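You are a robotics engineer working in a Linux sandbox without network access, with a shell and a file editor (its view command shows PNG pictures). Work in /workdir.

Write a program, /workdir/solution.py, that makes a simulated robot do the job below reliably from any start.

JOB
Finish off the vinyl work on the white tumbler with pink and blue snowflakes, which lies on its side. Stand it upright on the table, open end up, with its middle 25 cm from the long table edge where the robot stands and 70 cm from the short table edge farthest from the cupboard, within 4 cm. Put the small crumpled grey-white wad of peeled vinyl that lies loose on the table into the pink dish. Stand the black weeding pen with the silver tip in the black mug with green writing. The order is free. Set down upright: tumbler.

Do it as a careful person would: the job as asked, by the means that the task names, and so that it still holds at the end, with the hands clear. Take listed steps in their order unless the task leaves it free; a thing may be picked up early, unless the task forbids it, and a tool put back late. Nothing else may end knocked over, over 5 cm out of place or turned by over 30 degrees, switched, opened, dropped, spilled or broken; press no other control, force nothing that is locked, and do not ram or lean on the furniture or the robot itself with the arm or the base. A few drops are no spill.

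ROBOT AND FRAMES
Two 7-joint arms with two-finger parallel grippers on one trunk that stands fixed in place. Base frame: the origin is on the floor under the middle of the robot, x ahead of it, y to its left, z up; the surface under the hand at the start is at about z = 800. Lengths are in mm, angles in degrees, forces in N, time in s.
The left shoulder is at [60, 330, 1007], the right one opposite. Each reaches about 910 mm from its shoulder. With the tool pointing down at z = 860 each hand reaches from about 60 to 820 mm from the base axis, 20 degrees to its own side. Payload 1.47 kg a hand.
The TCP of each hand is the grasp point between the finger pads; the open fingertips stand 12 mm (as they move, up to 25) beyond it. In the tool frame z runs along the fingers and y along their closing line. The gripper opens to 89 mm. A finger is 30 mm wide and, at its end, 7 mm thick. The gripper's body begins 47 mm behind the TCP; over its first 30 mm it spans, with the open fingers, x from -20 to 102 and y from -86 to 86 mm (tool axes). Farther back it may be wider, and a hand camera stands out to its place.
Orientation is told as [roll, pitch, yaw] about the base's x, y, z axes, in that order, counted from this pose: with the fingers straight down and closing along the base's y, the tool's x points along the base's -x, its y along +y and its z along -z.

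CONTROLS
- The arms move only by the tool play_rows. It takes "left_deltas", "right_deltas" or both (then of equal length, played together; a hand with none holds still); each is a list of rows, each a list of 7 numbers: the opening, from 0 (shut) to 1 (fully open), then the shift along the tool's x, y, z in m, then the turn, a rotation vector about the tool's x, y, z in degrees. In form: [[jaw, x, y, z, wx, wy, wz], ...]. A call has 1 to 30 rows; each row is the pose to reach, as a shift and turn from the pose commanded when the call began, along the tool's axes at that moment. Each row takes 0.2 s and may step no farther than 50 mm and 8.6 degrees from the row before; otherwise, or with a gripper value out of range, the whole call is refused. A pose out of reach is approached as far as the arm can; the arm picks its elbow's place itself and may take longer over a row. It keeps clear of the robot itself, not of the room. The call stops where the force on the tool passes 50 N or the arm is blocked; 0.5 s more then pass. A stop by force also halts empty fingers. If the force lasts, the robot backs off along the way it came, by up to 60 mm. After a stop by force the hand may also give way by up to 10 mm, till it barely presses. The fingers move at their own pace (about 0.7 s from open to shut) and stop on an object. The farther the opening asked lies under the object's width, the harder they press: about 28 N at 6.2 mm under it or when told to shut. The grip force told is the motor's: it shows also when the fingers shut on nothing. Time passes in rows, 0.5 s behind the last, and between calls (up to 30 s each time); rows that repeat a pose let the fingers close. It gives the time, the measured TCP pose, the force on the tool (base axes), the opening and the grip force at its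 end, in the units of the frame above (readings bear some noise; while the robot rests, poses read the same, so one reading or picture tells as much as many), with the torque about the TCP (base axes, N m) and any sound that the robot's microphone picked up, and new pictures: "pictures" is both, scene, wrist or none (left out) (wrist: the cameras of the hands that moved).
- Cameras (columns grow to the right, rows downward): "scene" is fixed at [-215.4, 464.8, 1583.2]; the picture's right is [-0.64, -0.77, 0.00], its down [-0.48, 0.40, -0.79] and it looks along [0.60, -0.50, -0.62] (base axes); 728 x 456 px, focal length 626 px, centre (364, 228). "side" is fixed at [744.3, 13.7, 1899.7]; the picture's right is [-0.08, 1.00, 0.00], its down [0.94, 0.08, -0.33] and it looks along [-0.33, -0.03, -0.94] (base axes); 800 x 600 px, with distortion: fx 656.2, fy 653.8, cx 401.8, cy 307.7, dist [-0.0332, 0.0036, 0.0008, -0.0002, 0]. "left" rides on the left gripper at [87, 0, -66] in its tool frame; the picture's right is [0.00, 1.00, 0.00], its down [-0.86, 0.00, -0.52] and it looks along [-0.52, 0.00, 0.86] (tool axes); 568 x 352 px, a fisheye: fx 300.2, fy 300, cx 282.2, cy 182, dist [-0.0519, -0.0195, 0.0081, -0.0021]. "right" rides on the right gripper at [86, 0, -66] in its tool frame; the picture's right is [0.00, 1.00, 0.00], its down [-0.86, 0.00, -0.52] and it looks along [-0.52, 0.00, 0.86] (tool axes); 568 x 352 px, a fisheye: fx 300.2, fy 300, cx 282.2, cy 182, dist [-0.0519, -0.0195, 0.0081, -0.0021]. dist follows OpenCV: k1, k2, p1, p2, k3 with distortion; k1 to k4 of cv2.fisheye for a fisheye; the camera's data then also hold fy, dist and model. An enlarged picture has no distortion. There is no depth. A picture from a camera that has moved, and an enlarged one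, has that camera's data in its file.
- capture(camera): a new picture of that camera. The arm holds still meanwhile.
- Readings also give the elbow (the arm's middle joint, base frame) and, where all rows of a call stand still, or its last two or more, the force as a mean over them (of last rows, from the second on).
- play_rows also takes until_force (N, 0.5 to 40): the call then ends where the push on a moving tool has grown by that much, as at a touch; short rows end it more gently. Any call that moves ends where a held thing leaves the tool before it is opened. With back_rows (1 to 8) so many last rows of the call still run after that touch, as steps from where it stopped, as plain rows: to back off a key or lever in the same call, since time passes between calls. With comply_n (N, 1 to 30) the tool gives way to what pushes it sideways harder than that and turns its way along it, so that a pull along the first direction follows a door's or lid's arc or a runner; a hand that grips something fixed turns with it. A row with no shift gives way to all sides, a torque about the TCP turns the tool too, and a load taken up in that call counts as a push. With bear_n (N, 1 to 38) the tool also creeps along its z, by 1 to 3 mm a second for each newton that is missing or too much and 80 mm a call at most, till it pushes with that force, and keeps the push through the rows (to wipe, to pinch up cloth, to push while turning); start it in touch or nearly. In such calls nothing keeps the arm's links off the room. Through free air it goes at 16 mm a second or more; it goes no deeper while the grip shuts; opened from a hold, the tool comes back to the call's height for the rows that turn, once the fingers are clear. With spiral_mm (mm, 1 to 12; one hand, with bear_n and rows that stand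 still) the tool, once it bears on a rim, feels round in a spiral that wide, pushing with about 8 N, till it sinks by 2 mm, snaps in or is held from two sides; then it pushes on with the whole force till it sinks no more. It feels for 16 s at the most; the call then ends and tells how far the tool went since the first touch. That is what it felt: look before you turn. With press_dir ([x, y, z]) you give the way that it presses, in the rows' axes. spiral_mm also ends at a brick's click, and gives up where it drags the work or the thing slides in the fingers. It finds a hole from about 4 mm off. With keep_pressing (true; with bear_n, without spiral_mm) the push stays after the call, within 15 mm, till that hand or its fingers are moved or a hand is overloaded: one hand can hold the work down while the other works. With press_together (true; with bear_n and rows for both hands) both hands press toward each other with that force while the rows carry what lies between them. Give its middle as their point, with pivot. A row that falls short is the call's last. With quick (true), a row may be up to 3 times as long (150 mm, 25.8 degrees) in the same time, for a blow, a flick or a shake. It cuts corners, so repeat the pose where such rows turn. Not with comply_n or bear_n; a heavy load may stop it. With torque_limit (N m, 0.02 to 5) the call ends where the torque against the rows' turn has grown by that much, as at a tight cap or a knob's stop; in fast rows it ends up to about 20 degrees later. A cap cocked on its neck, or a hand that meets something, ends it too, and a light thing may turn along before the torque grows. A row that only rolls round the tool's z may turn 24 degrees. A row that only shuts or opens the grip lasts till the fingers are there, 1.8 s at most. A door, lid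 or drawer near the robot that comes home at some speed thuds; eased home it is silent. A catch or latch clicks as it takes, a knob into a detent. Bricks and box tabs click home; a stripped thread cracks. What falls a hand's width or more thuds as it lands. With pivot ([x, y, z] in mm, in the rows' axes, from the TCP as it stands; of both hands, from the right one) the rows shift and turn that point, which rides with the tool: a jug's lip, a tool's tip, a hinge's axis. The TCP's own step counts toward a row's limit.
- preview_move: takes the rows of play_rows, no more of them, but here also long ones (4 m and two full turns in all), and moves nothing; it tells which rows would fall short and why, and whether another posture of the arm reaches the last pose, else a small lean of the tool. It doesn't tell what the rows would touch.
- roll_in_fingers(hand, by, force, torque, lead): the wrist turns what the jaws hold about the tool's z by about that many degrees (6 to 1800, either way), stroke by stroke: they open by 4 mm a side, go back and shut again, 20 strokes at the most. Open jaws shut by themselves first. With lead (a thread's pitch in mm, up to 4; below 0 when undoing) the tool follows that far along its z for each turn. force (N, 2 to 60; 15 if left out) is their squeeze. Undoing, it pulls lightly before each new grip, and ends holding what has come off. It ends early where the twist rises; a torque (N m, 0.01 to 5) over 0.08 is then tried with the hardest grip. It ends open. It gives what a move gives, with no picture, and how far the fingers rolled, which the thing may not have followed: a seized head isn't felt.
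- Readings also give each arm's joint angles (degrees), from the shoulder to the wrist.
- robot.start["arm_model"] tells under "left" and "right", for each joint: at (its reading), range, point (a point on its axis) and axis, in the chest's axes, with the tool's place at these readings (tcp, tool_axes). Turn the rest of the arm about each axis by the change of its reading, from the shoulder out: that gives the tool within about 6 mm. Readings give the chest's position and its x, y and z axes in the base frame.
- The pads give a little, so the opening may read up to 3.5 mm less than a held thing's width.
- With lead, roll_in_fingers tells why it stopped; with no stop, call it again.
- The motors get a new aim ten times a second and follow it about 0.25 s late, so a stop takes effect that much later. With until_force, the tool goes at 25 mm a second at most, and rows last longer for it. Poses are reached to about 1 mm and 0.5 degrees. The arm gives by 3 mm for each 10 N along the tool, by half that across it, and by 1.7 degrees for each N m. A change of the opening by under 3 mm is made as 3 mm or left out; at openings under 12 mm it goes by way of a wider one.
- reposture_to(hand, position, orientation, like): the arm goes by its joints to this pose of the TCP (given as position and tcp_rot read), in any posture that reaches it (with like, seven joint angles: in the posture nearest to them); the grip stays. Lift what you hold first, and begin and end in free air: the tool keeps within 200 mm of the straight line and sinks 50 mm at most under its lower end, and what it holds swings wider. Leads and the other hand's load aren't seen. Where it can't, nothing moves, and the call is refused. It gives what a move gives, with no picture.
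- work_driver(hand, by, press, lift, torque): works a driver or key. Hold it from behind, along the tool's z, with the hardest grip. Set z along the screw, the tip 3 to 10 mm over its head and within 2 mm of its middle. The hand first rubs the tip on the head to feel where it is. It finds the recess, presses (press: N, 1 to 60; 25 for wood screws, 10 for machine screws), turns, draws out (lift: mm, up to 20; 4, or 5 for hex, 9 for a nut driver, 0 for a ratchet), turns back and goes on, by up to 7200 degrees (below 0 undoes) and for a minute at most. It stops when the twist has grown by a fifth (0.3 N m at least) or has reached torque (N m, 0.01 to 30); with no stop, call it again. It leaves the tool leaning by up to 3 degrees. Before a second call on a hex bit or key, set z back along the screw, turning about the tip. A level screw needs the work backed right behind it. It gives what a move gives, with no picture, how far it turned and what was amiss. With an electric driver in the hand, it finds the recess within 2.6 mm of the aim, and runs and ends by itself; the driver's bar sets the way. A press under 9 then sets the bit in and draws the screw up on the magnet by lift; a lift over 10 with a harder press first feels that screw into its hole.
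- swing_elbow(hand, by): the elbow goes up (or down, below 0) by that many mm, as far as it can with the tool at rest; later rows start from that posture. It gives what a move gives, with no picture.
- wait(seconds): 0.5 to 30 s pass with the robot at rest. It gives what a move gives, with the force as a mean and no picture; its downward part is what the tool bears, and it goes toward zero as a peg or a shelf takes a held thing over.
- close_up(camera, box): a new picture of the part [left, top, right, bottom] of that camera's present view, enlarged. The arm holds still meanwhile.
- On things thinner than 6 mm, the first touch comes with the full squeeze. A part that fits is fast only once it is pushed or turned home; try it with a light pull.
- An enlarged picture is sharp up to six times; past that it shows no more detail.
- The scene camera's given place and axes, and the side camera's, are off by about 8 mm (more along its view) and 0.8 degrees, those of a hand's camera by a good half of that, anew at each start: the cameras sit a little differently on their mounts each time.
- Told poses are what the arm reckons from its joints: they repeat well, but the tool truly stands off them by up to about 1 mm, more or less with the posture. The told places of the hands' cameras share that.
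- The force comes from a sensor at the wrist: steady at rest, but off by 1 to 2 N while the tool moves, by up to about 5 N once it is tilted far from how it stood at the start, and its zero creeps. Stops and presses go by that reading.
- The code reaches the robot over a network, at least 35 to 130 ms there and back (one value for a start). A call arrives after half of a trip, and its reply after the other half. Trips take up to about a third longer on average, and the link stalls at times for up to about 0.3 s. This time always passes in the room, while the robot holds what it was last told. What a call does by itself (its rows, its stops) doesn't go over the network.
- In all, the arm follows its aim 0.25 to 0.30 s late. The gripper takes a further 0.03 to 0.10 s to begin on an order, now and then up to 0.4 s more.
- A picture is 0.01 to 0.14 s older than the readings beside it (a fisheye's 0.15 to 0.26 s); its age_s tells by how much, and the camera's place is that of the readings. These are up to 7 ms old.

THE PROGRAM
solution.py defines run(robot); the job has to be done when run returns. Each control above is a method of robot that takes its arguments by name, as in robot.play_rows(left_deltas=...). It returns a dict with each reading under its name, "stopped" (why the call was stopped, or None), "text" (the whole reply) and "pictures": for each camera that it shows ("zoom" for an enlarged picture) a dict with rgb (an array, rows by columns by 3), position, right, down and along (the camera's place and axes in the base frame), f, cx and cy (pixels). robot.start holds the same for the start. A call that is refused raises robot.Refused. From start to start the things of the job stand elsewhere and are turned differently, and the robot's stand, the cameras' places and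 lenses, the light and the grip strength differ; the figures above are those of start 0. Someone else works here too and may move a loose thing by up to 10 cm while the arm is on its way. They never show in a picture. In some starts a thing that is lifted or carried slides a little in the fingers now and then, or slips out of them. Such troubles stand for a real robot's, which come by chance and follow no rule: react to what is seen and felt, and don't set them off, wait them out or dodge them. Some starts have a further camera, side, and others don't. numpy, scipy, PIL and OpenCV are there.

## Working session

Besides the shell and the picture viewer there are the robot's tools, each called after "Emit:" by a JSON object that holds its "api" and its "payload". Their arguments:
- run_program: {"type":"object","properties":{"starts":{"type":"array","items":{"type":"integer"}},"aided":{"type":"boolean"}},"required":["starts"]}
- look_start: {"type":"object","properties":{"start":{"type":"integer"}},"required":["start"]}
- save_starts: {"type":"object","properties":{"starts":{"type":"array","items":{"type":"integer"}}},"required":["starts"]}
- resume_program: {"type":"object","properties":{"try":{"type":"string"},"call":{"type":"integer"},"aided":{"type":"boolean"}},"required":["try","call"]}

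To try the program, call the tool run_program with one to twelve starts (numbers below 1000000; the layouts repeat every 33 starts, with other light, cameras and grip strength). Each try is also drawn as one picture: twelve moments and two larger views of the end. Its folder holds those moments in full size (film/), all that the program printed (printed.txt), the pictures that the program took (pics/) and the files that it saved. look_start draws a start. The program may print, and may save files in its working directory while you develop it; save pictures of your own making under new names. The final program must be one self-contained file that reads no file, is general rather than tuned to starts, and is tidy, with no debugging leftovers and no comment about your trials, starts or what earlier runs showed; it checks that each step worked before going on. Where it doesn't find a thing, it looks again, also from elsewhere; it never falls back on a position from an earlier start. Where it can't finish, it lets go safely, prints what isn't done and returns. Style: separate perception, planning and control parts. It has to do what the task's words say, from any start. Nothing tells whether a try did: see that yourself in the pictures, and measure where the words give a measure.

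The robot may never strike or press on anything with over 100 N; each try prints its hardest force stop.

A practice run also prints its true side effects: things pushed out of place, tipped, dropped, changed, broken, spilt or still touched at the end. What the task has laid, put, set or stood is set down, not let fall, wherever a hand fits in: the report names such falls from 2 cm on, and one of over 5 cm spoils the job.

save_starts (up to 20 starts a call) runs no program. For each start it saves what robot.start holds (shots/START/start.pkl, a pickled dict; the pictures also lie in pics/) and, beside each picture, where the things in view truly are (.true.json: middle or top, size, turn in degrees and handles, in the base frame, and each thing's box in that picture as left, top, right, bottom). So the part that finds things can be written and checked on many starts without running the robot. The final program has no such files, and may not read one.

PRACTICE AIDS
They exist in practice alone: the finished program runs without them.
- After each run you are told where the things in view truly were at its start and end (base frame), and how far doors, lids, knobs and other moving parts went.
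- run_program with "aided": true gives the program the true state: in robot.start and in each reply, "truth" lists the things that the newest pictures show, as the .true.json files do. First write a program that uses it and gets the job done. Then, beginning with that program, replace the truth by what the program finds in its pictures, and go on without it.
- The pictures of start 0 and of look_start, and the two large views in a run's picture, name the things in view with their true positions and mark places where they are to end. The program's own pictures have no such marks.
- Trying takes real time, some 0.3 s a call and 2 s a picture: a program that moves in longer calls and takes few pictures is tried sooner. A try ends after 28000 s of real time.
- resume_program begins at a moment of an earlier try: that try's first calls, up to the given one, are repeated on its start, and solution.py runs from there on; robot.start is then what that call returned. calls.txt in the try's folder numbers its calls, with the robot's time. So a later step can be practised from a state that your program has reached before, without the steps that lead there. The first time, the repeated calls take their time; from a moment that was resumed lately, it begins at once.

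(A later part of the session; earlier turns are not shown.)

```bash
cd /workdir && cat src/32_plan.py src/30_arm.py src/31_room.py
```

```text
# ---------------------------------------------------------------------------
# Planning: grasps, set-downs and the ways between them
# ---------------------------------------------------------------------------

@dataclass
class Grasp:
    """A way to take a thing; `held` is the thing in the tool's frame."""
    cost: float
    pose: Pose
    held: Rod
    opening: float
    width: float
    standoff: float

    @property
    def hover(self):
        return self.pose.backed(self.standoff)


@dataclass
class Put:
    """A way to set a held thing down: straight down by `descent`, then away."""
    cost: float
    pose: Pose
    opening: float
    descent: float
    retreat: list

    @property
    def hover(self):
        return self.pose.shifted(self.descent * UP)


def pinch_pose(point, axes, width, floor, gap):
    """The pose whose lowest fingertip edge ends `gap` over the floor, at `point`."""
    slope = axes[2, 0]
    corner = np.array([-np.clip(slope * 30.0, -8.0, 8.0), 0.0, fingertip_reach(width)])
    drop = abs(slope) * (15.0 - abs(corner[0]))
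    return Pose(at_height(point, floor + gap + drop) - axes @ corner, axes)


def righted_axes(held, axis, facing):
    """Tool axes that give a held rod this axis, with the fingers toward `facing`."""
    def frame(first, toward):
        second = unit(toward - (toward @ first) * first)
        return np.column_stack([first, second, np.cross(first, second)])
    return frame(axis, heading(facing)) @ frame(held.axis, UP).T


def wad_grasps(scene):
    centre = scene.wad.centre
    ball = Rod(centre - UP * WAD_HEIGHT / 2, UP, WAD_HEIGHT, WAD_HEIGHT / 2)
    for yaw, tilt, opening in itertools.product(range(-180, 180, 15), (0, 10, -10, 20), (38, 28)):
        pose = pinch_pose(centre, tool_axes(yaw, tilt), 16.0, scene.table_z, 1.5)
        cost = 1.5 * abs(tilt) + 0.03 * abs(yaw) + 1.5 * (38 - opening)
        yield Grasp(cost, pose, ball.in_tool(pose), opening, 16.0, 65.0)


def wad_puts(scene, grasp):
    dish, held = scene.dish, grasp.held
    spots = [dish.centre] + [dish.centre + 13.0 * heading(a) for a in range(0, 360, 30)]
    spot = max(spots, key=lambda spot: min(
        [level_distance(spot, scrap.centre) for scrap in dish.scraps] + [40.0]))
    taken_tilt = np.degrees(np.arcsin(grasp.pose.axes[2, 0]))
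    for yaw, tilt in itertools.product(range(-180, 180, 15), (0, 10, -10, 20, 30)):
        axes = tool_axes(yaw, tilt)
        pose = pinch_pose(spot, axes, grasp.width, scene.table_z + DISH_FLOOR, 3.0)
        pose = pose.shifted((spot - pose.to_base(held.centre)) * [1, 1, 0])
        cost = 0.7 * abs(tilt - taken_tilt) + 0.4 * abs(tilt)
        yield Put(cost, pose, grasp.width + 11.0, 50.0, [pose.shifted(80.0 * UP)])


def pen_grasps(scene):
    """Near the rear end and with the camera toward it, so that it is on top in the end."""
    pen = scene.pen
    for lean, opening, reach in itertools.product((6, 0), (36, 26), (102.0, 110.0, 94.0)):
        pose = pinch_pose(pen.at(reach), tool_axes(bearing(pen.axis), -lean), 12.0, scene.table_z, 1.2)
        cost = 6.0 - lean + (36 - opening) + 0.5 * abs(reach - 102.0)
        yield Grasp(cost, pose, pen.in_tool(pose), opening, 2 * PEN_RADIUS, 65.0)


def pen_puts(scene, grasp):
    """Tip down, and leaning almost against the mug's rim."""
    floor = scene.mug.centre + MUG_FLOOR * UP
    for facing, lean in itertools.product(range(-180, 180, 15), (18, 26, 10)):
        axis = UP * np.cos(np.radians(lean)) + heading(facing) * np.sin(np.radians(lean))
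        axes = righted_axes(grasp.held, axis, facing)
        rim_offset = (MUG_HEIGHT - MUG_FLOOR) * np.tan(np.radians(lean))
        tip = floor + heading(facing) * (31.0 - rim_offset)
        pose = Pose(tip - axes @ grasp.held.foot, axes)
        back = pose.backed(45.0)
        yield Put(1.5 * abs(lean - 18), pose, 32.0, MUG_HEIGHT + 22.0, [back, back.shifted(90.0 * UP)])


def tumbler_grasps(scene):
    """Across the middle and with the camera toward the mouth."""
    tumbler = scene.tumbler
    if tumbler.stands:
        ways = [(0.0, 115.0, tool_axes(yaw, 80.0)) for yaw in range(-180, 180, 15)]
    else:
        ways = [(0.7 * (5 - lean), reach, tool_axes(bearing(tumbler.axis), -lean))
                for lean, reach in itertools.product((5, 0, -10), (110.0, 125.0, 95.0))]
    for cost, reach, axes in ways:
        pose = Pose(tumbler.at(reach), axes).backed(5.0)
        yield Grasp(cost + 0.8 * abs(reach - 110.0), pose, tumbler.in_tool(pose), FULL_OPENING,
                    2 * TUMBLER_RADIUS, 85.0)


def tumbler_puts(scene, grasp):
    goal = scene.tumbler_goal()
    others = scene.things(without="tumbler")

    def crowding(spot):
        gaps = [thing.distance(spot + 20.0 * UP) - TUMBLER_RADIUS for thing in others]
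        return 3.0 * max(0.0, 15.0 - min(gaps, default=1e3)) + level_distance(spot, goal)
    spots = [goal + r * heading(a) for r in (0.0, 12.0, 24.0) for a in range(0, 360, 30)]
    spot = min(spots, key=crowding)
    for facing in range(-180, 180, 15):
        axes = righted_axes(grasp.held, UP, facing)
        pose = Pose(spot - axes @ grasp.held.foot, axes)
        back = pose.backed(85.0)
        yield Put(0.0, pose, FULL_OPENING, 30.0, [back, back.shifted(110.0 * UP)])


GRASPS = {"wad": wad_grasps, "pen": pen_grasps, "tumbler": tumbler_grasps}
PUTS = {"wad": wad_puts, "pen": pen_puts, "tumbler": tumbler_puts}
TURN_COSTS = {"wad": 0.04, "pen": 0.08, "tumbler": 0.15}


def aimed(axes, target, distance):
    """The pose with these axes whose camera looks at the target from a distance."""
    along = axes @ turn_about([0, 1, 0], -CAMERA_TILT) @ UP
    return Pose(target - distance * along - axes @ CAMERA_PLACE, axes)


def densely(start, poses, length=40.0, angle=7.5):
    path = [start]
    for pose in poses:
        path += path[-1].steps_to(pose, length, angle)
    return path[1:]


class Planner:
    """Chooses among the candidates, given where both arms now stand."""

    TRAVEL_HEIGHT = 295.0  # of the hand's lowest part over the table

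    def __init__(self, start, scene):
        self.arms = {side: Arm(start, side) for side in SIDES}
        self.scene = scene
        self.failed = []  # (side, pose) of grasps and set-downs that came to nothing
        self.rest = {side: self.arms[side].posture(self.rest_pose(side)) for side in SIDES}

    def rest_pose(self, side):
        outward = 1.0 if side == "left" else -1.0
        return Pose(np.array([340.0, 600.0 * outward, NOMINAL_TABLE_Z + 340.0]),
                    tool_axes(35.0 * outward, 15.0))

    def room(self, side, without=None, idle_joints=None):
        """The room for one hand; the other arm rests unless its joints are given."""
        arm = self.arms[other_side(side)]
        joints = self.rest[other_side(side)] if idle_joints is None else idle_joints
        hand = placed(hand_spheres(FULL_OPENING), [arm.forward(joints)[0]])
        idle = np.vstack([arm.spheres(joints), hand[hand[:, 3] > 10.0]])
        return Room(self.scene, self.arms, idle, without)

    def path_cost(self, side, room, joints, path, spheres, least=3.0):
        """Cost of a dense path and the posture at its end."""
        cost = room.cost(placed(spheres, path), least)
        arm = self.arms[side]
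        postures = arm.follow(joints, path) if np.isfinite(cost) else None
        if postures is None:
            return np.inf, None
        links = np.vstack([arm.spheres(posture)[:3] for posture in postures[::2]])
        tight = max(0.0, 25.0 - min(arm.room(posture) for posture in postures))
        return cost + 0.5 * room.cost(links, -25.0) + 1.5 * tight, postures[-1]

    def carry_path(self, start, held, put, height):
        """From `start` to over the set-down, with the held thing's underside at a height."""
        def raised(pose):
            lacking = self.scene.table_z + height - held.in_base(pose).lowest
            return pose.shifted(max(0.0, lacking) * UP)
        lifted = raised(start)
        across = [raised(pose) for pose in lifted.steps_to(put.hover, 30.0, 6.0)]
        return densely(start, [lifted] + across + [put.hover])

    def put(self, name, side, grasp, start, joints, tries=10):
        """The best (cost, put, carry path) for a thing that is held at `start`."""
        room = self.room(side, without=name)
        loaded = np.vstack([hand_spheres(grasp.width), grasp.held.spheres()])
        ranked = []
        for put in PUTS[name](self.scene, grasp):
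            away = densely(put.pose, put.retreat, 25.0)
            cost = (put.cost + TURN_COSTS[name] * start.angle_to(put.pose) + self.misgiving(side, put.pose)
                    + room.cost(placed(hand_spheres(put.opening), [put.pose] + away), 1.0))
            if np.isfinite(cost) and self.arms[side].may_reach(put.pose):
                ranked.append((cost, put, away))
        ranked.sort(key=lambda entry: entry[0])
        best = (np.inf, None, None)
        for cost, put, away in ranked:
            if cost >= best[0] or (tries <= 0 and best[1]):
                break
            tries -= 1
            for height in (30.0, 60.0, 115.0):
                path = self.carry_path(start, grasp.held, put, height)
                aloft = [pose for pose in path if grasp.held.in_base(pose).lowest
                         > self.scene.table_z + 15.0] or path[-1:]
                if room.gap(placed(loaded, aloft)) < (12.0 if height < 100.0 else 3.0):
                    continue
                whole = path + densely(put.hover, [put.pose]) + away
                extra, _ = self.path_cost(side, room, joints, whole, hand_spheres(grasp.width), 1.0)
                if cost + extra < best[0]:
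                    best = (cost + extra, put, path)
                break
        return best

    def pick(self, name, tries=5):
        """The best (side, grasp) after which the thing can also be set down."""
        ranked = []
        for side in SIDES:
            room = self.room(side, without=name)
            for grasp in GRASPS[name](self.scene):
                if not self.arms[side].may_reach(grasp.hover):
                    continue
                way = densely(grasp.hover, [grasp.pose], 20.0)
                cost = (grasp.cost + self.misgiving(side, grasp.pose)
                        + room.cost(placed(hand_spheres(grasp.opening), way)))
                if np.isfinite(cost):
                    ranked.append((cost, side, grasp, room, way))
        ranked.sort(key=lambda entry: entry[0])
        best, left = (np.inf, None, None), dict.fromkeys(SIDES, tries)
        for cost, side, grasp, room, way in ranked:
            if cost >= best[0] or left[side] <= (0 if best[1] else -3 * tries):
                continue
            posture = self.arms[side].posture(grasp.hover)
            if posture is None:
                continue
            extra, posture = self.path_cost(side, room, posture, way, hand_spheres(grasp.opening))
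            if posture is None:
                continue
            left[side] -= 1
            cost += extra + self.put(name, side, grasp, grasp.pose, posture, tries=4)[0]
            if cost < best[0]:
                best = (cost, side, grasp)
        return best[1:]

    def misgiving(self, side, pose):
        """Cost of working close in front of the other shoulder, or as has failed before."""
        shoulder = self.arms[other_side(side)].shoulder
        failures = sum(hand == side and pose.distance_to(other) < 25.0 and pose.angle_to(other) < 40.0
                       for hand, other in self.failed)
        return 0.25 * max(0.0, 380.0 - level_distance(pose.p, shoulder)) + 60.0 * failures

    def detour(self, name, side, grasp, start, joints, target):
        """A path with the held thing to where the camera sees `target` beside the fingers."""
        room = self.room(side, without=name)
        loaded = np.vstack([hand_spheres(grasp.width), grasp.held.spheres()])
        best = (np.inf, None)
        for distance, aside in itertools.product((220.0, 280.0), (110.0, -110.0)):
            pose = aimed(start.axes, target + aside * start.axes[:, 1], distance)
            path = densely(start, [Pose(at_height(start.p, pose.p[2]), start.axes), pose], 30.0)
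            cost = self.path_cost(side, room, joints, path, loaded)[0] + 2.0 * len(path)
            if cost < best[0]:
                best = (cost, path)
        return best[1]

    def high_pose(self, side, pose):
        """A pose with the same axes, within easy reach and over all on the table."""
        shoulder = self.arms[side].shoulder
        wrist = pose.backed(245.0).p
        offset = (wrist - shoulder) * [1, 1, 0]
        distance = np.linalg.norm(offset)
        shift = unit(offset) * (np.clip(distance, 280.0, 430.0) - distance)
        spheres = placed(hand_spheres(FULL_OPENING), [pose])
        lowest = (spheres[:, 2] - spheres[:, 3]).min()
        return pose.shifted(shift + max(0.0, self.scene.table_z + self.TRAVEL_HEIGHT - lowest) * UP)

    def escapes(self, side, start, joints, opening, idle_joints):
        """Short paths that take the empty hand out of a tight place, best first."""
        room, spheres = self.room(side, idle_joints=idle_joints), hand_spheres(opening)
        least = min(10.0, room.gap(placed(spheres, [start])) - 3.0)
        upright = tool_axes(bearing(start.axes[:, 0] + start.axes[:, 2]), 25.0)
        outward = unit((start.p - self.arms[side].shoulder) * [1, 1, 0])
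        ends = [Pose(start.p + rise * UP + reach * outward, axes)
                for axes in (upright, start.axes) for rise in (110.0, 50.0)
                for reach in (0.0, 80.0, -80.0)]
        for end in ends:
            path = densely(start, [end])
            if room.gap(placed(spheres, path)) >= least and self.arms[side].follow(joints, path):
                yield path

    def route(self, side, start, joints, goal, opening, idle_joints, may_glide):
        """Legs that take the empty hand to `goal`: dense paths or (pose, posture) jumps."""
        arm = self.arms[side]
        room = self.room(side, idle_joints=idle_joints)
        spheres = hand_spheres(opening)
        least = min(15.0, room.gap(placed(spheres, [start, goal])) - 3.0)
        wanted = arm.posture(goal)
        if wanted is None:
            return None

        def ending(posture, path):
            if not np.isfinite(room.cost(placed(spheres, path), least)):
                return None
            postures = arm.follow(posture, path)
            return postures and postures[-1]

        def ways(low):
            high = self.high_pose(side, low)
            return [[low.shifted(rise * UP), high] for rise in (120.0, 60.0, 0.0)]

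        ends = room.cost(placed(spheres, [start, goal]), least)
        over = [start.shifted(90.0 * UP), goal.shifted(90.0 * UP)]
        glides = ([], over, [self.high_pose(side, start), self.high_pose(side, goal)])
        for via in glides if may_glide else ():
            path = densely(start, via + [goal])
            if room.cost(placed(spheres, path), least) <= ends + 10.0:
                posture = ending(joints, path)
                if posture is not None and np.abs(posture - wanted).max() < 25.0:
                    return [path]
        entry = self.high_pose(side, goal)
        posture = arm.posture(entry)
        if posture is None:
            return None
        ups = (densely(start, way) for way in ways(start))
        downs = (densely(entry, [way[0], goal]) for way in ways(goal))
        up = next((path for path in ups if ending(joints, path) is not None), None)
        down = next((path for path in downs if ending(posture, path) is not None), None)
        return up and down and [up, (entry, posture), down]

    def viewpoints(self, target, distance, looks):
        """Reachable (cost, side, pose) that aim a hand's camera at `target`.

        `looks(outward)` gives the (cost, yaw, tilt) to try for an arm that reaches that way.
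        """
        for side, arm in self.arms.items():
            room = self.room(side)
            for cost, yaw, tilt in looks(bearing(target - arm.shoulder)):
                pose = aimed(tool_axes(yaw, tilt), target, distance)
                cost += room.cost(placed(hand_spheres(FULL_OPENING), [pose]), 20.0)
                posture = arm.posture(pose) if np.isfinite(cost) else None
                if posture is not None:
                    cost += (room.cost(arm.spheres(posture)[:3], 0.0) + self.misgiving(side, pose)
                             + max(0.0, 25.0 - arm.room(posture)))
                    if np.isfinite(cost):
                        yield cost, side, pose


# ---------------------------------------------------------------------------
# Planning: the arm and the room
# ---------------------------------------------------------------------------

class Arm:
    """Kinematic model of one arm."""

    def __init__(self, start, side):
        model = start["arm_model"][side]
        chest = np.array(start["chest axes"], float)
        origin = np.array(start["chest position"], float)
        self.known = np.array(model["at"], float)
        self.limits = np.array(model["range"], float)
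        self.points = origin + np.array(model["point"]) @ chest
        self.axes = np.array([unit(axis) for axis in np.array(model["axis"]) @ chest])
        self.tool = Pose(origin + np.array(model["tcp"]) @ chest,
                         (np.array(model["tool_axes"]) @ chest).T)
        self.shoulder = self.points[0]

    def forward(self, joints):
        """The tool's pose and each joint's point and axis."""
        turn, shift = np.eye(3), np.zeros(3)
        points, axes = np.empty((7, 3)), np.empty((7, 3))
        for k in range(7):
            points[k], axes[k] = turn @ self.points[k] + shift, turn @ self.axes[k]
            turn = turn @ turn_about(self.axes[k], joints[k] - self.known[k])
            shift = points[k] - turn @ self.points[k]
        return Pose(turn @ self.tool.p + shift, turn @ self.tool.axes), points, axes

    def solve(self, pose, joints, rounds=8, fixed=None):
        """Joint angles for the pose, by the least change from `joints`."""
        joints = np.array(joints, float)
        for _ in range(rounds):
            now, points, axes = self.forward(joints)
            miss = np.r_[(pose.p - now.p) / 300.0, np.radians(turn_between(now.axes, pose.axes))]
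            size = np.linalg.norm(miss)
            if size < 2e-3:
                return joints
            jacobian = np.vstack([np.cross(axes, now.p - points).T / 300.0, axes.T])
            if fixed is not None:
                jacobian[:, fixed] = 0.0
            miss *= min(1.0, 0.5 / size)
            joints += np.degrees(jacobian.T @ np.linalg.solve(
                jacobian @ jacobian.T + 1e-3 * np.eye(6), miss))
        return None

    def room(self, joints):
        """Degrees left to a joint limit, a folded or stretched elbow or a straight wrist."""
        return float(min((joints - self.limits[:, 0]).min(), (self.limits[:, 1] - joints).min(),
                         174.0 - joints[3], joints[3] - 26.0, joints[5] - 12.0))

    def may_reach(self, pose):
        """A quick test that rules out what is far beyond the arm."""
        return np.linalg.norm(pose.backed(245.0).p - self.shoulder) < 725.0

    def posture(self, pose):
        """The elbow-up posture for a pose, or None where it is out of reach."""
        if not self.may_reach(pose):
            return None
        joints = np.array([0.0, -10.0, 0.0, 100.0, 0.0, 80.0, 0.0])
        joints[0] = bearing(pose.backed(245.0).p - self.shoulder) * np.sign(self.axes[0, 2])
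        now, _, axes = self.forward(joints)
        joints[6] = turn_between(now.axes, pose.axes) @ axes[6]
        joints = self.solve(pose, joints, rounds=30, fixed=2)
        if joints is None:
            return None
        joints[[0, 4, 6]] = wrap(joints[[0, 4, 6]])
        return joints if self.room(joints) > 4.0 else None

    def follow(self, joints, poses):
        """Postures along a dense path, or None where the arm can't follow it."""
        postures = []
        for pose in poses:
            joints = self.solve(pose, joints)
            if joints is None or self.room(joints) < 4.0:
                return None
            postures.append(joints)
        return postures

    def spheres(self, joints):
        """Rows of x, y, z and radius that cover the arm, from the wrist to the shoulder."""
        _, points, _ = self.forward(joints)
        along = np.linspace(0.0, 1.0, 5)[:, None]
        forearm = points[4] + along * (points[3] - points[4])
        upper_arm = points[3] + along[1:4] * (self.shoulder - points[3])
        return np.c_[np.vstack([forearm, upper_arm]), [90.0] * 5 + [70.0] * 3]


def fingertip_reach(opening):
    """How far the fingertips stand beyond the TCP at an opening."""
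    return float(np.interp(opening, [0, 13, 25, 40, 55, 71, 80, 89],
                           [24.4, 25.3, 25.1, 24.1, 22.0, 18.5, 15.7, 12.0]))


def hand_spheres(opening):
    """Rows of x, y, z and radius that cover the hand, in the tool's frame."""
    tip, pad = fingertip_reach(opening), opening / 2
    knuckle = np.array([0.0, np.interp(opening, [0, 40, 71, 89], [44, 62, 73, 78]),
                        np.interp(opening, [0, 40, 71, 89], [-44, -50, -60, -69])])
    root = np.array([0.0, pad + 8.0, tip - 42.0])
    half = [[x, pad + 3.5, tip - 3.5, 3.5] for x in (-11.5, 0.0, 11.5)]
    half += [[x, pad + 6.5, tip - back, 6.5] for x in (-8.5, 8.5) for back in (13, 24, 35)]
    half += [[*(root + share * (knuckle - root)), 11.0] for share in (0.1, 0.55, 1.0)]
    half += [[0, 32, -67, 23], [0, 24, -100, 31], [0, 14, -135, 40]]
    middle = [[0, 0, -69, 23], [-42, 0, -101, 24], [91, 0, -82, 22], [58, 0, -108, 14],
              [0, 0, -180, 52], [0, 0, -235, 60]]
    half = np.array(half)
    return np.vstack([half, half * [1, -1, 1, 1], middle])


def placed(spheres, poses):
    """The spheres of a tool frame at each of the poses, in the base frame."""
    return np.vstack([np.c_[pose.to_base(spheres[:, :3]), spheres[:, 3]] for pose in poses])


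class Room:
    """What one hand has to keep clear of."""

    WANTED = 25.0

    def __init__(self, scene, arms, idle_spheres, without=None):
        self.scene = scene
        self.things = scene.things(without)
        self.shoulders = [arm.shoulder for arm in arms.values()]
        self.idle = idle_spheres

    def gap(self, spheres):
        """Least gap to the known things, the table and the robot itself."""
        centres, radii = spheres[:, :3], spheres[:, 3]
        gaps = [thing.distance(centres) for thing in self.things]
        gaps.append(np.where(radii > 10.0, centres[:, 2] - self.scene.table_z, 1e3))
        gaps += [wall_distance(centres, shoulder, (0.0, -300.0), (0.0, 30.0)) - 95.0
                 for shoulder in self.shoulders]
        apart = np.linalg.norm(centres[:, None] - self.idle[:, :3], axis=-1) - self.idle[:, 3]
        gaps.append(apart.min(axis=1) - 20.0)
        return float((np.min(gaps, axis=0) - radii).min())

    def cost(self, spheres, least=3.0):
        """Grows as the spheres come near anything; infinite where they touch."""
        gap = self.gap(spheres)
        if gap < least:
            return np.inf
        cost = 2.0 * max(0.0, self.WANTED - gap)
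        if self.scene.clutter is not None:
            gap = (self.scene.clutter.distance(spheres[:, :3]) - spheres[:, 3]).min()
            cost += float(np.clip(self.WANTED - gap, 0.0, 100.0))
        return cost
```

```bash
cd /workdir && cat src/50_observe.py src/21_table.py exp/spy.py dev/t.sh dev/ed.py
```

```text
# ---------------------------------------------------------------------------
# The job: looking
# ---------------------------------------------------------------------------

FINDERS = {"tumbler": find_lying_tumbler, "dish": find_dish, "mug": find_mug,
           "pen": find_pen, "wad": find_wad}

# To look at a thing: the camera's distance, how far around it to enlarge, the tool's tilts.
FROM_ABOVE, ASLANT = (31, 15, 0, 45), (0, 62, -5)
CLOSE_LOOKS = {"tumbler": (330.0, 145.0, FROM_ABOVE), "dish": (300.0, 80.0, FROM_ABOVE),
               "mug": (320.0, 105.0, ASLANT), "pen": (280.0, 90.0, FROM_ABOVE),
               "wad": (280.0, 47.0, FROM_ABOVE)}

# Places of the left camera (x, y, height over the table, yaw, tilt); the right one mirrors them.
SWEEPS = (((420, 240, 400, -90, 0), (490, 200, 410, 0, 0), (500, 220, 450, 0, 31),
           (700, 190, 420, 0, 31), (640, 520, 400, 15, 31), (330, 760, 400, 45, 31)),
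          ((400, 180, 380, -30, 31), (600, 200, 380, -20, 10), (680, 380, 380, 0, 45),
           (450, 450, 380, 20, 10), (400, 800, 430, 50, 40)))


class Observer:
    """Moves the cameras and keeps the scene up to date."""

    def __init__(self, hands, pilot, planner, scene):
        self.hands, self.pilot, self.planner, self.scene = hands, pilot, planner, scene
        self.cameras = {side: Camera(side) for side in SIDES}
        self.sweeps = itertools.cycle(SWEEPS)
        self.table = Grid(REACH_LOW, REACH_HIGH, 2.0)

    def view(self, side, picture=None):
        picture = picture or self.hands.picture(side)
        return View(picture, self.cameras[side], self.hands.pose(side), self.hands.width(side))

    def view_from(self, side, pose):
        if not self.pilot.send(side, pose):
            return None
        if self.hands.width(side) < FULL_OPENING - 5.0:
            self.hands.grip(side, FULL_OPENING)
        return self.view(side)

    def zoom(self, wide, point, reach):
        half = min(reach / wide.pixel_size(point), wide.height / 2)
        middle = np.clip(wide.pixels(point), half, np.subtract([wide.width, wide.height], half))
        box = [int(value) for value in (*(middle - half), *(middle + half))]
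        return self.view(wide.camera.side, self.hands.enlarged(wide.camera.side, box))

    def views_of(self, target, distance, reach, looks):
        """Wide and enlarged views of a target, each pair from another place."""
        options = [(cost + 0.03 * self.hands.pose(side).distance_to(pose), side, pose)
                   for cost, side, pose in self.planner.viewpoints(target, distance, looks)]
        tried = []
        for _, side, pose in sorted(options, key=lambda option: option[0]):
            if len(tried) < 4 and all(hand != side or pose.angle_to(other) > 18.0
                                      for hand, other in tried):
                tried.append((side, pose))
                wide = self.view_from(side, pose)
                if wide:
                    yield wide, self.zoom(wide, target, reach)

    def look_down(self, target, distance, reach, tilts=FROM_ABOVE, turn=0):
        def looks(outward):
            return [(0.1 * abs(swing - turn) + 3.0 * rank, outward + swing, tilt)
                    for swing in (0, -40, 40, -80, 80) for rank, tilt in enumerate(tilts)]
        for views in self.views_of(target, distance, reach, looks):
            return views
        raise Setback("no camera can be brought over the place")

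    def sweep(self):
        """Views of the whole table, from other places than the last time."""
        views, stops = [self.view(side) for side in SIDES], next(self.sweeps)
        for side, sign in zip(SIDES, (1.0, -1.0)):
            for x, y, height, yaw, tilt in stops:
                axes = tool_axes(sign * yaw, tilt)
                place = np.array([x, sign * y, self.scene.table_z + height])
                views.append(self.view_from(side, Pose(place - axes @ CAMERA_PLACE, axes)))
        return [view for view in views if view]

    def survey(self):
        """Learns the cameras' mounts, the table and roughly where things are."""
        scene, views = self.scene, []
        for _ in SWEEPS:
            views += self.sweep()
            for _ in range(2):
                scene.table_z = calibrate(views, self.cameras, scene.table_z)
            scene.long_edge, scene.short_edge = find_edges(views, scene.table_z)
            for name, finder in FINDERS.items():
                setattr(scene, name, finder(views, self.table, scene))
            if scene.short_edge and len(scene.things()) == len(FINDERS):
                break
        scene.clutter = Clutter(views, scene)

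    def examine(self, name, guess):
        """Looks for a thing at and around a guess; gives the close view that fixed its place."""
        distance, reach, tilts = CLOSE_LOOKS[name]
        for turn in (0, 80, -80):
            target = guess.centre + (MUG_HEIGHT / 2 * UP if name == "mug" else 0.0)
            wide, close = self.look_down(target, distance, reach, tilts, turn)
            found = FINDERS[name]([close], Grid.around(target, 1.3 * reach, reach / 90.0), self.scene)
            if found and level_distance(found.centre, target) < 0.3 * reach:
                setattr(self.scene, name, found)
                return close
            around = Grid.around(target, 260.0, 1.5)
            found = found or FINDERS[name]([wide], around, self.scene)
            if name == "tumbler" and not found and self.sees_tumbler_standing(wide, around):
                return close
            guess = found or guess
            setattr(self.scene, name, guess)
        return None

    def locate(self, name):
        """Fixes a thing's place: where it was last seen or else anywhere on the table."""
        scene, guess = self.scene, getattr(self.scene, name)
        close = guess and self.examine(name, guess)
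        for _ in SWEEPS:
            overview = [] if close else self.sweep()
            while not close and len(scene.look_alikes) < 3:
                guess = FINDERS[name](overview, self.table, scene)
                if guess is None:
                    break
                close = self.examine(name, guess)
                scene.look_alikes.append(guess)
            scene.look_alikes = []
        if not close:
            raise Setback(f"the {name} was not found")
        return close

    def sees_tumbler_standing(self, view, grid):
        """Follows up a hint in a view by a look from straight above."""
        hint = find_standing_tumbler([view], grid, self.scene)
        if hint is None:
            return False
        self.scene.tumbler = hint
        top, _ = self.look_down(hint.at(hint.length), 250.0, 70.0)
        found = find_standing_tumbler([top], Grid.around(hint.foot, 100.0, 2.0), self.scene)
        self.scene.tumbler = found or hint
        return found is not None

    def tell_ends_apart(self):
        """Makes the lying tumbler's closed end its foot."""
        for tumbler in (self.scene.tumbler, self.scene.tumbler.reversed()):
            def looks(_, inward=bearing(tumbler.axis)):
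                return [(abs(tilt - best) + 0.5 * abs(swing), inward + flip + swing, tilt)
                        for flip, best, tilts in ((0, 75, (85, 75, 68)), (180, -12, (-15, -8)))
                        for tilt in tilts for swing in (0, -20, 20, -35, 35)]
            for _, close in itertools.islice(self.views_of(tumbler.foot, 300.0, 60.0, looks), 2):
                is_open = foot_is_open(close, tumbler)
                if is_open is not None:
                    tumbler = tumbler.reversed() if is_open else tumbler
                    self.scene.tumbler = Rod(tumbler.at(TUMBLER_WRAP - TUMBLER_LENGTH), tumbler.axis,
                                             TUMBLER_LENGTH, TUMBLER_RADIUS)
                    return
        raise Setback("the tumbler's open end can't be told from its bottom")

    def look_into_dish(self):
        """Gives the grey wads that lie in the dish."""
        pink, grey = dish_contents(self.locate("dish"), self.scene.dish)
        self.scene.dish.scraps = pink + grey
        return grey

    def prepare(self, name):
        """Finds a thing and the place where it is to go; gives the close view of the thing."""
        if name == "wad":
            self.look_into_dish()
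        elif name == "pen":
            self.locate("mug")
        elif self.scene.short_edge is None:
            raise Setback("the table's edges were not found")
        close = self.locate(name)
        if name == "tumbler" and not self.scene.tumbler.stands:
            self.tell_ends_apart()
        return close

    def confirm(self, name, before, view):
        """Makes sure that a thing is still under the hand; gives a small correction of its place."""
        thing = getattr(self.scene, name)
        if name == "tumbler":
            if shows_print(view, thing) if thing.stands else tumbler_is_unmoved(before, view, thing):
                return np.zeros(3)
        else:
            grid = (Grid.around(thing.centre, 32.0, 0.5) if name == "wad"
                    else Grid.around(thing.centre, 120.0, 1.0))
            found = FINDERS[name]([view], grid, self.scene)
            if found and level_distance(found.centre, thing.centre) < 12.0:
                shift = (found.centre - thing.centre) * [1, 1, 0]
                if name == "wad":
                    return shift
                if abs(found.axis @ thing.axis) > 0.99:
                    return shift - (shift @ thing.axis) * thing.axis
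        raise Setback(f"the {name} is no longer where it was")

    def dish_has_moved(self, view):
        dish = self.scene.dish
        found = find_dish([view], Grid.around(dish.centre, 180.0, 1.5), self.scene)
        if found is None:
            raise Setback("the dish is no longer where it was")
        if level_distance(found.centre, dish.centre) < 6.0:
            return False
        self.scene.dish = dish.moved_to(found.centre)
        return True

    def mug_is_unmoved(self, view):
        centre, sharpness = fit_rim([view], self.scene.mug.centre)
        return sharpness > 0.25 and level_distance(centre, self.scene.mug.centre) < 7.0

    def follow_mug(self, view):
        if not self.mug_is_unmoved(view):
            found = find_mug([view], Grid.around(self.scene.mug.centre, 140.0, 2.0), self.scene)
            if found is None:
                raise Setback("the mug is no longer where it was")
            self.scene.mug = found

    def is_in_place(self, name):
        """Looks whether a thing is where the job wants it."""
        scene = self.scene
        if name == "wad":
            return bool(self.look_into_dish())
        if name == "pen":
            for _ in range(2):
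                _, top = self.look_down(scene.mug.centre + MUG_HEIGHT * UP, 270.0, 70.0)
                if self.mug_is_unmoved(top):
                    return pen_is_in_mug(top, scene.mug)
                self.locate("mug")
            return False
        goal = scene.tumbler_goal()
        top, _ = self.look_down(goal + TUMBLER_LENGTH * UP, 250.0, 70.0)
        found = find_standing_tumbler([top], Grid.around(goal, 100.0, 2.0), scene)
        scene.tumbler = found or scene.tumbler
        return found is not None and level_distance(found.foot, goal) < GOAL_TOLERANCE - 10.0


def grain_map(view, grid, z):
    """The fine pattern of the table top, and where it is seen."""
    colour, seen = view.map(grid, z)
    light = np.log(lightness(colour))
    seen &= (light > -0.6) & (saturation(colour) < 0.3)
    seen &= view.pixel_size(grid.points(z)) < 2.2
    return masked_blur(light, seen, 0.9) - masked_blur(light, seen, 5.0), seen


def matched_patches(first, second, grid, z, half=16, reach=9):
    """Places of the same patches in two grain maps, each with a 2 x 2 weight."""
    (pattern, seen), (other, other_seen) = first, second
    usable = cv2.erode(np.uint8(seen & other_seen), np.ones((2 * half + 7,) * 2, np.uint8)) > 0
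    wide = half + reach
    for row, column in itertools.product(range(wide, grid.shape[0] - wide, 14),
                                         range(wide, grid.shape[1] - wide, 14)):
        if not usable[row, column]:
            continue
        score = cv2.matchTemplate(
            other[row - wide:row + wide + 1, column - wide:column + wide + 1],
            pattern[row - half:row + half + 1, column - half:column + half + 1],
            cv2.TM_CCOEFF_NORMED)
        peak = best_cell(score)
        if score.max() < 0.6 or peak.min() == 0 or peak.max() == 2 * reach:
            continue
        top = score[peak[0] - 1:peak[0] + 2, peak[1] - 1:peak[1] + 2]
        cross = (top[2, 2] + top[0, 0] - top[0, 2] - top[2, 0]) / 4
        bend = -np.array([[top[0, 1] - 2 * top[1, 1] + top[2, 1], cross],
                          [cross, top[1, 0] - 2 * top[1, 1] + top[1, 2]]], float)
        if np.linalg.eigvalsh(bend)[0] < 0.01:
            continue
        shift = np.linalg.solve(bend, [(top[2, 1] - top[0, 1]) / 2, (top[1, 2] - top[1, 0]) / 2])
        cell = np.array([row, column])
        yield (grid.place(cell, z), grid.place(cell + peak - reach + shift, z),
               np.linalg.cholesky(bend / (1.05 - score.max())))


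def calibrate(views, cameras, z):
    """Corrects the camera mounts so that all views agree on the table; gives its height."""
    grid = Grid(SURVEY_LOW, SURVEY_HIGH, 2.0)
    maps = [grain_map(view, grid, z) for view in views]
    pairs = []
    for i, j in itertools.combinations(range(len(views)), 2):
        matches = list(matched_patches(maps[i], maps[j], grid, z))
        if matches:
            first, second, weights = map(np.array, zip(*matches))
            pairs.append((views[i], views[i].rays(views[i].pixels(first)),
                          views[j], views[j].rays(views[j].pixels(second)), weights))
    if sum(len(pair[4]) for pair in pairs) < 40:
        return z
    spread = np.r_[[4.0] * 3, [0.45] * 3, [4.0] * 3, [0.45] * 3, 3.0]

    def misses(values):
        mount, height = dict(zip(SIDES, values[:12].reshape(2, 6))), NOMINAL_TABLE_Z + values[12]
        apart = [np.einsum("ni,nij->nj", (a.ground(rays_a, height, mount[a.camera.side])
                                          - b.ground(rays_b, height, mount[b.camera.side]))[:, :2], weights)
                 for a, rays_a, b, rays_b, weights in pairs]
        return np.concatenate([np.concatenate(apart).ravel()] + [values / spread / 2] * 16)

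    values = np.r_[cameras["left"].mount, cameras["right"].mount, z - NOMINAL_TABLE_Z]
    for loss, scale in (("soft_l1", 1.0), ("cauchy", 0.6)):
        values = least_squares(misses, values, loss=loss, f_scale=scale, x_scale=spread).x
    for side, mount in zip(SIDES, values[:12].reshape(2, 6)):
        cameras[side].mount = mount
    calibrate.info = (sum(len(pair[4]) for pair in pairs), np.median(np.abs(misses(values))))
    return NOMINAL_TABLE_Z + values[12]


def pooled(views, grid, z, feature):
    """Mean of the maps `feature(view)` gives, nearer views counting more; and where it is seen."""
    total, weights = np.zeros(grid.shape), np.zeros(grid.shape)
    for view in views:
        values, seen = feature(view)
        weight = seen / np.maximum(view.pixel_size(grid.points(z)), 0.8) ** 3
        total += np.where(seen, values, 0.0) * weight
        weights += weight
    return np.float32(total / (weights + 1e-9)), weights > 0.03


def find_edges(views, z):
    """The table's edge at the robot and the one to its left, as (inward normal, offset)."""
    grid = Grid(SURVEY_LOW, SURVEY_HIGH, 2.0)

    def stone(view):
        colour, seen = view.map(grid, z)
        warmth = np.log(colour[..., 0] / colour[..., 2])
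        return ramp(lightness(colour), 0.35, 0.85) * ramp(warmth, 0.4, 0.1), seen
    top, seen = pooled(views, grid, z, stone)

    def read(points):
        cells = np.moveaxis(grid.cell(points), -1, 0)
        return ndimage.map_coordinates(np.where(seen, top, np.nan), cells, order=1, cval=np.nan)

    def step(inward, offsets, along):
        """How clearly the table begins at each offset, on a line through `along`."""
        line = offsets[:, None, None] * inward + along
        inside = np.minimum(read(line + 4.0 * inward), read(line + 25.0 * inward))
        return np.nan_to_num(inside - read(line - 4.0 * inward)).mean(axis=1)

    def middle_of_peak(offsets, scores):
        near = np.abs(offsets - offsets[np.argmax(scores)]) <= 6.0
        return np.average(offsets[near], weights=np.maximum(scores[near], 1e-6) ** 2)

    offsets, along = np.arange(SURVEY_LOW[0], 450.0), np.arange(-500.0, 800.0, 10.0)[:, None]
    trials = [(step(heading(turn), offsets, along * heading(turn + 90.0)), turn)
              for turn in np.arange(-12.0, 12.1, 0.2)]
    scores, turn = max(trials, key=lambda trial: trial[0].max())
    if scores.max() < 0.2:
        return None, None
    ahead, leftward = heading(turn), heading(turn + 90.0)
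    long_edge = (ahead, middle_of_peak(offsets, scores))
    offsets = -np.arange(500.0, SURVEY_HIGH[1])
    scores = step(-leftward, offsets, (long_edge[1] + np.arange(10.0, 400.0, 5.0))[:, None] * ahead)
    find_edges.info = (max(t[0].max() for t in trials), scores.max(), np.max(scores[np.abs(offsets-offsets[np.argmax(scores)])>15]))
    return long_edge, (-leftward, middle_of_peak(offsets, scores)) if scores.max() > 0.15 else None


# ---- dev logging ----
import pickle, time, sys, traceback
np.set_printoptions(precision=1,suppress=True,linewidth=200)
LOGF=open('trace.txt','w'); LOG=[]; TR=[None]; T0=time.time()
def say(*a): print(*a,file=LOGF,flush=True)
NAMES={'wad':'vinyl wad','pen':'weeding pen','tumbler':'snowflake tumbler','dish':'scrap dish','mug':'steel mug'}
class Spy:
    def __init__(s,r): s.r=r; s.start=r.start; s.Refused=r.Refused; s.n=0; s.truth=[]
    def __getattr__(s,n):
        def f(**k):
            s.n+=1
            try: o=getattr(s.r,n)(**k)
            except s.Refused as e: say('  #',s.n,n,'REFUSED',str(e)[:200]); raise
            s.truth=o.get('truth',s.truth)
            if n in('play_rows','reposture_to'):
                h=k.get('hand') or ('left' if 'left_deltas' in k else 'right')
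                say('  #',s.n,o['t'],n[:4],h[0],len(k.get(h+'_deltas',[])),o[h+'_position'],'F',o[h+'_ft_force'],'w',o[h+'_grip_width'],o[h+'_finger_force'],(o['stopped'] or '')[:90],*[l for l in o['text'].split('\n') if not l.startswith(('left','right','chest','t:','truth','stop'))])
                t=TR[0]
                if t and t.trail and t.side==h and 'truth' in o and t.hands.opening[h]==0:
                    P=read_pose(o,h); T=[x for x in o['truth'] if x['name']==NAMES[t.name]]
                    if T: x=min(T,key=lambda x:np.linalg.norm(P.p-x['centre'])); say('     IN',t.name,P.to_tool(x['centre']),'tilt',x['tilt'],'z',x['foot_top_z'][0])
            if n=='preview_move' and 'every row' not in o['text']: say('  #',s.n,'preview',o['text'][:260])
            return o
        return f
def brief(x):
    if isinstance(x,Rod): return f'Rod{x.centre} b{bearing(x.axis):.0f} z{x.axis[2]:.2f}'
    if isinstance(x,Mug): return f'Mug{x.centre} h{x.handle}'
    if isinstance(x,(Wad,Dish)): return f'{x.centre}'
    if isinstance(x,Pose): return f'P{x.p} x{bearing(x.axes[:,0]):.0f} z{bearing(x.axes[:,2]):.0f} t{np.degrees(np.arccos(-x.axes[2,2])):.0f}'
    if isinstance(x,(Grasp,Put)): return f'{type(x).__name__} {brief(x.pose)} o{x.opening}'
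    if isinstance(x,(float,np.floating)): return f'{x:.3g}'
    if isinstance(x,np.ndarray): return str(x) if x.size<13 else '..'
    if isinstance(x,(tuple,list)): return '('+' '.join(map(brief,x))+')' if len(x)<7 and not any(isinstance(e,list) and len(e)>4 for e in x) else '('+' '.join(brief(e) for e in x if not isinstance(e,list))[:150]+')' if isinstance(x,tuple) else f'[{len(x)}]'
    if isinstance(x,(View,Grid,Scene)): return ''
    return str(x)[:40]
def logged(fn,name,args=False):
    def g(*a,**k):
        t=time.time(); G=globals().get(name,fn); r=fn(*a,**k); info=getattr(G,'info','')
        say(name,*([brief(x) for x in a if isinstance(x,(str,Pose))] if args else []),'->',brief(r),brief(info),f'{time.time()-t:.1f}s' if time.time()-t>1 else ''); return r
    return g
for n in('calibrate','find_edges','find_dish','find_mug','find_pen','find_wad','find_lying_tumbler','find_standing_tumbler','foot_is_open','dish_contents','tumbler_is_unmoved','tumbler_in_hand','pen_end_error','pen_is_in_mug','shows_print'):
    globals()[n]=logged(globals()[n],n)
for k in FINDERS: FINDERS[k]=globals()[FINDERS[k].__name__]
for c,ns in((Planner,('pick',)),(Observer,('confirm','mug_is_unmoved','is_in_place')),(Hands,('lower_to_touch',)),(Transfer,('carry_to_place',))):
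    for n in ns: setattr(c,n,logged(getattr(c,n),n,True))
_travel=Pilot.travel
def travel(s,side,goal):
    r=_travel(s,side,goal)
    if not r: say('TRAVEL FAILED',side,brief(goal))
    return r
Pilot.travel=travel
_route=Planner.route
def route(s,**k):
    r=_route(s,**k)
    if not r: say('NO ROUTE',k['side'],brief(k['start']),brief(k['goal']))
    return r
Planner.route=route
_view=Observer.view
def view(s,side,picture=None):
    f=sys._getframe(1); names=[]
    while f and f.f_code.co_name not in('attempt','work'): names.append(f.f_code.co_name); nm=f.f_locals.get('name'); names+=[nm] if isinstance(nm,str) and nm not in names else []; f=f.f_back
    tag='/'.join(n for n in names[::-1] if n not in('view','view_from','views_of','look_down','<listcomp>','g','run','trun','locate'))
    picture=picture or s.hands.picture(side)
    LOG.append(dict(tag=tag,cam=side,pic=picture,st={k:v for k,v in s.hands.readings.items() if k not in('pictures','text')}))
    T=[t for t in s.hands.robot.truth if t['name'] in NAMES.values()]
    say('VIEW',len(LOG)-1,side,tag,*([f"{t['name'][-4:]}{[int(v) for v in t['centre']]}{int(t['yaw'])}/{t['tilt']}".replace(' ','') for t in T] if 'sweep' not in tag and 'zoom' not in tag else []))
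    return _view(s,side,picture)
Observer.view=view
_trun=Transfer.run
def trun(s):
    TR[0]=s; say('=====',s.name)
    try: _trun(s)
    except Exception as e: say('SETBACK',repr(e)); raise
Transfer.run=trun
def run(robot):
    job=Job(Spy(robot))
    try: job.work()
    finally:
        pickle.dump(LOG,open('log.pkl','wb'))
        pickle.dump(({s:(c.mount,c.tint) for s,c in job.observer.cameras.items()},job.scene.table_z,(job.scene.long_edge,job.scene.short_edge)),open('cal.pkl','wb'))
        job.finish(); say('real',time.time()-T0)
#!/bin/bash
# usage: t.sh run  -> summary lines
grep -vE '^  #.*(play|repo)|^VIEW.*(sweep|zoom)|^     IN' runs/$1/trace.txt | cut -c1-${2:-150}
def sub(p,a,b):
    p='/workdir/src/'+p
    s=open(p).read(); assert s.count(a)==1,(p,s.count(a),a); open(p,'w').write(s.replace(a,b))
def between(p,a,b,new):
    p='/workdir/src/'+p
    s=open(p).read(); i=s.index(a); j=s.index(b,i) if b else len(s); open(p,'w').write(s[:i]+new+s[j:])
```

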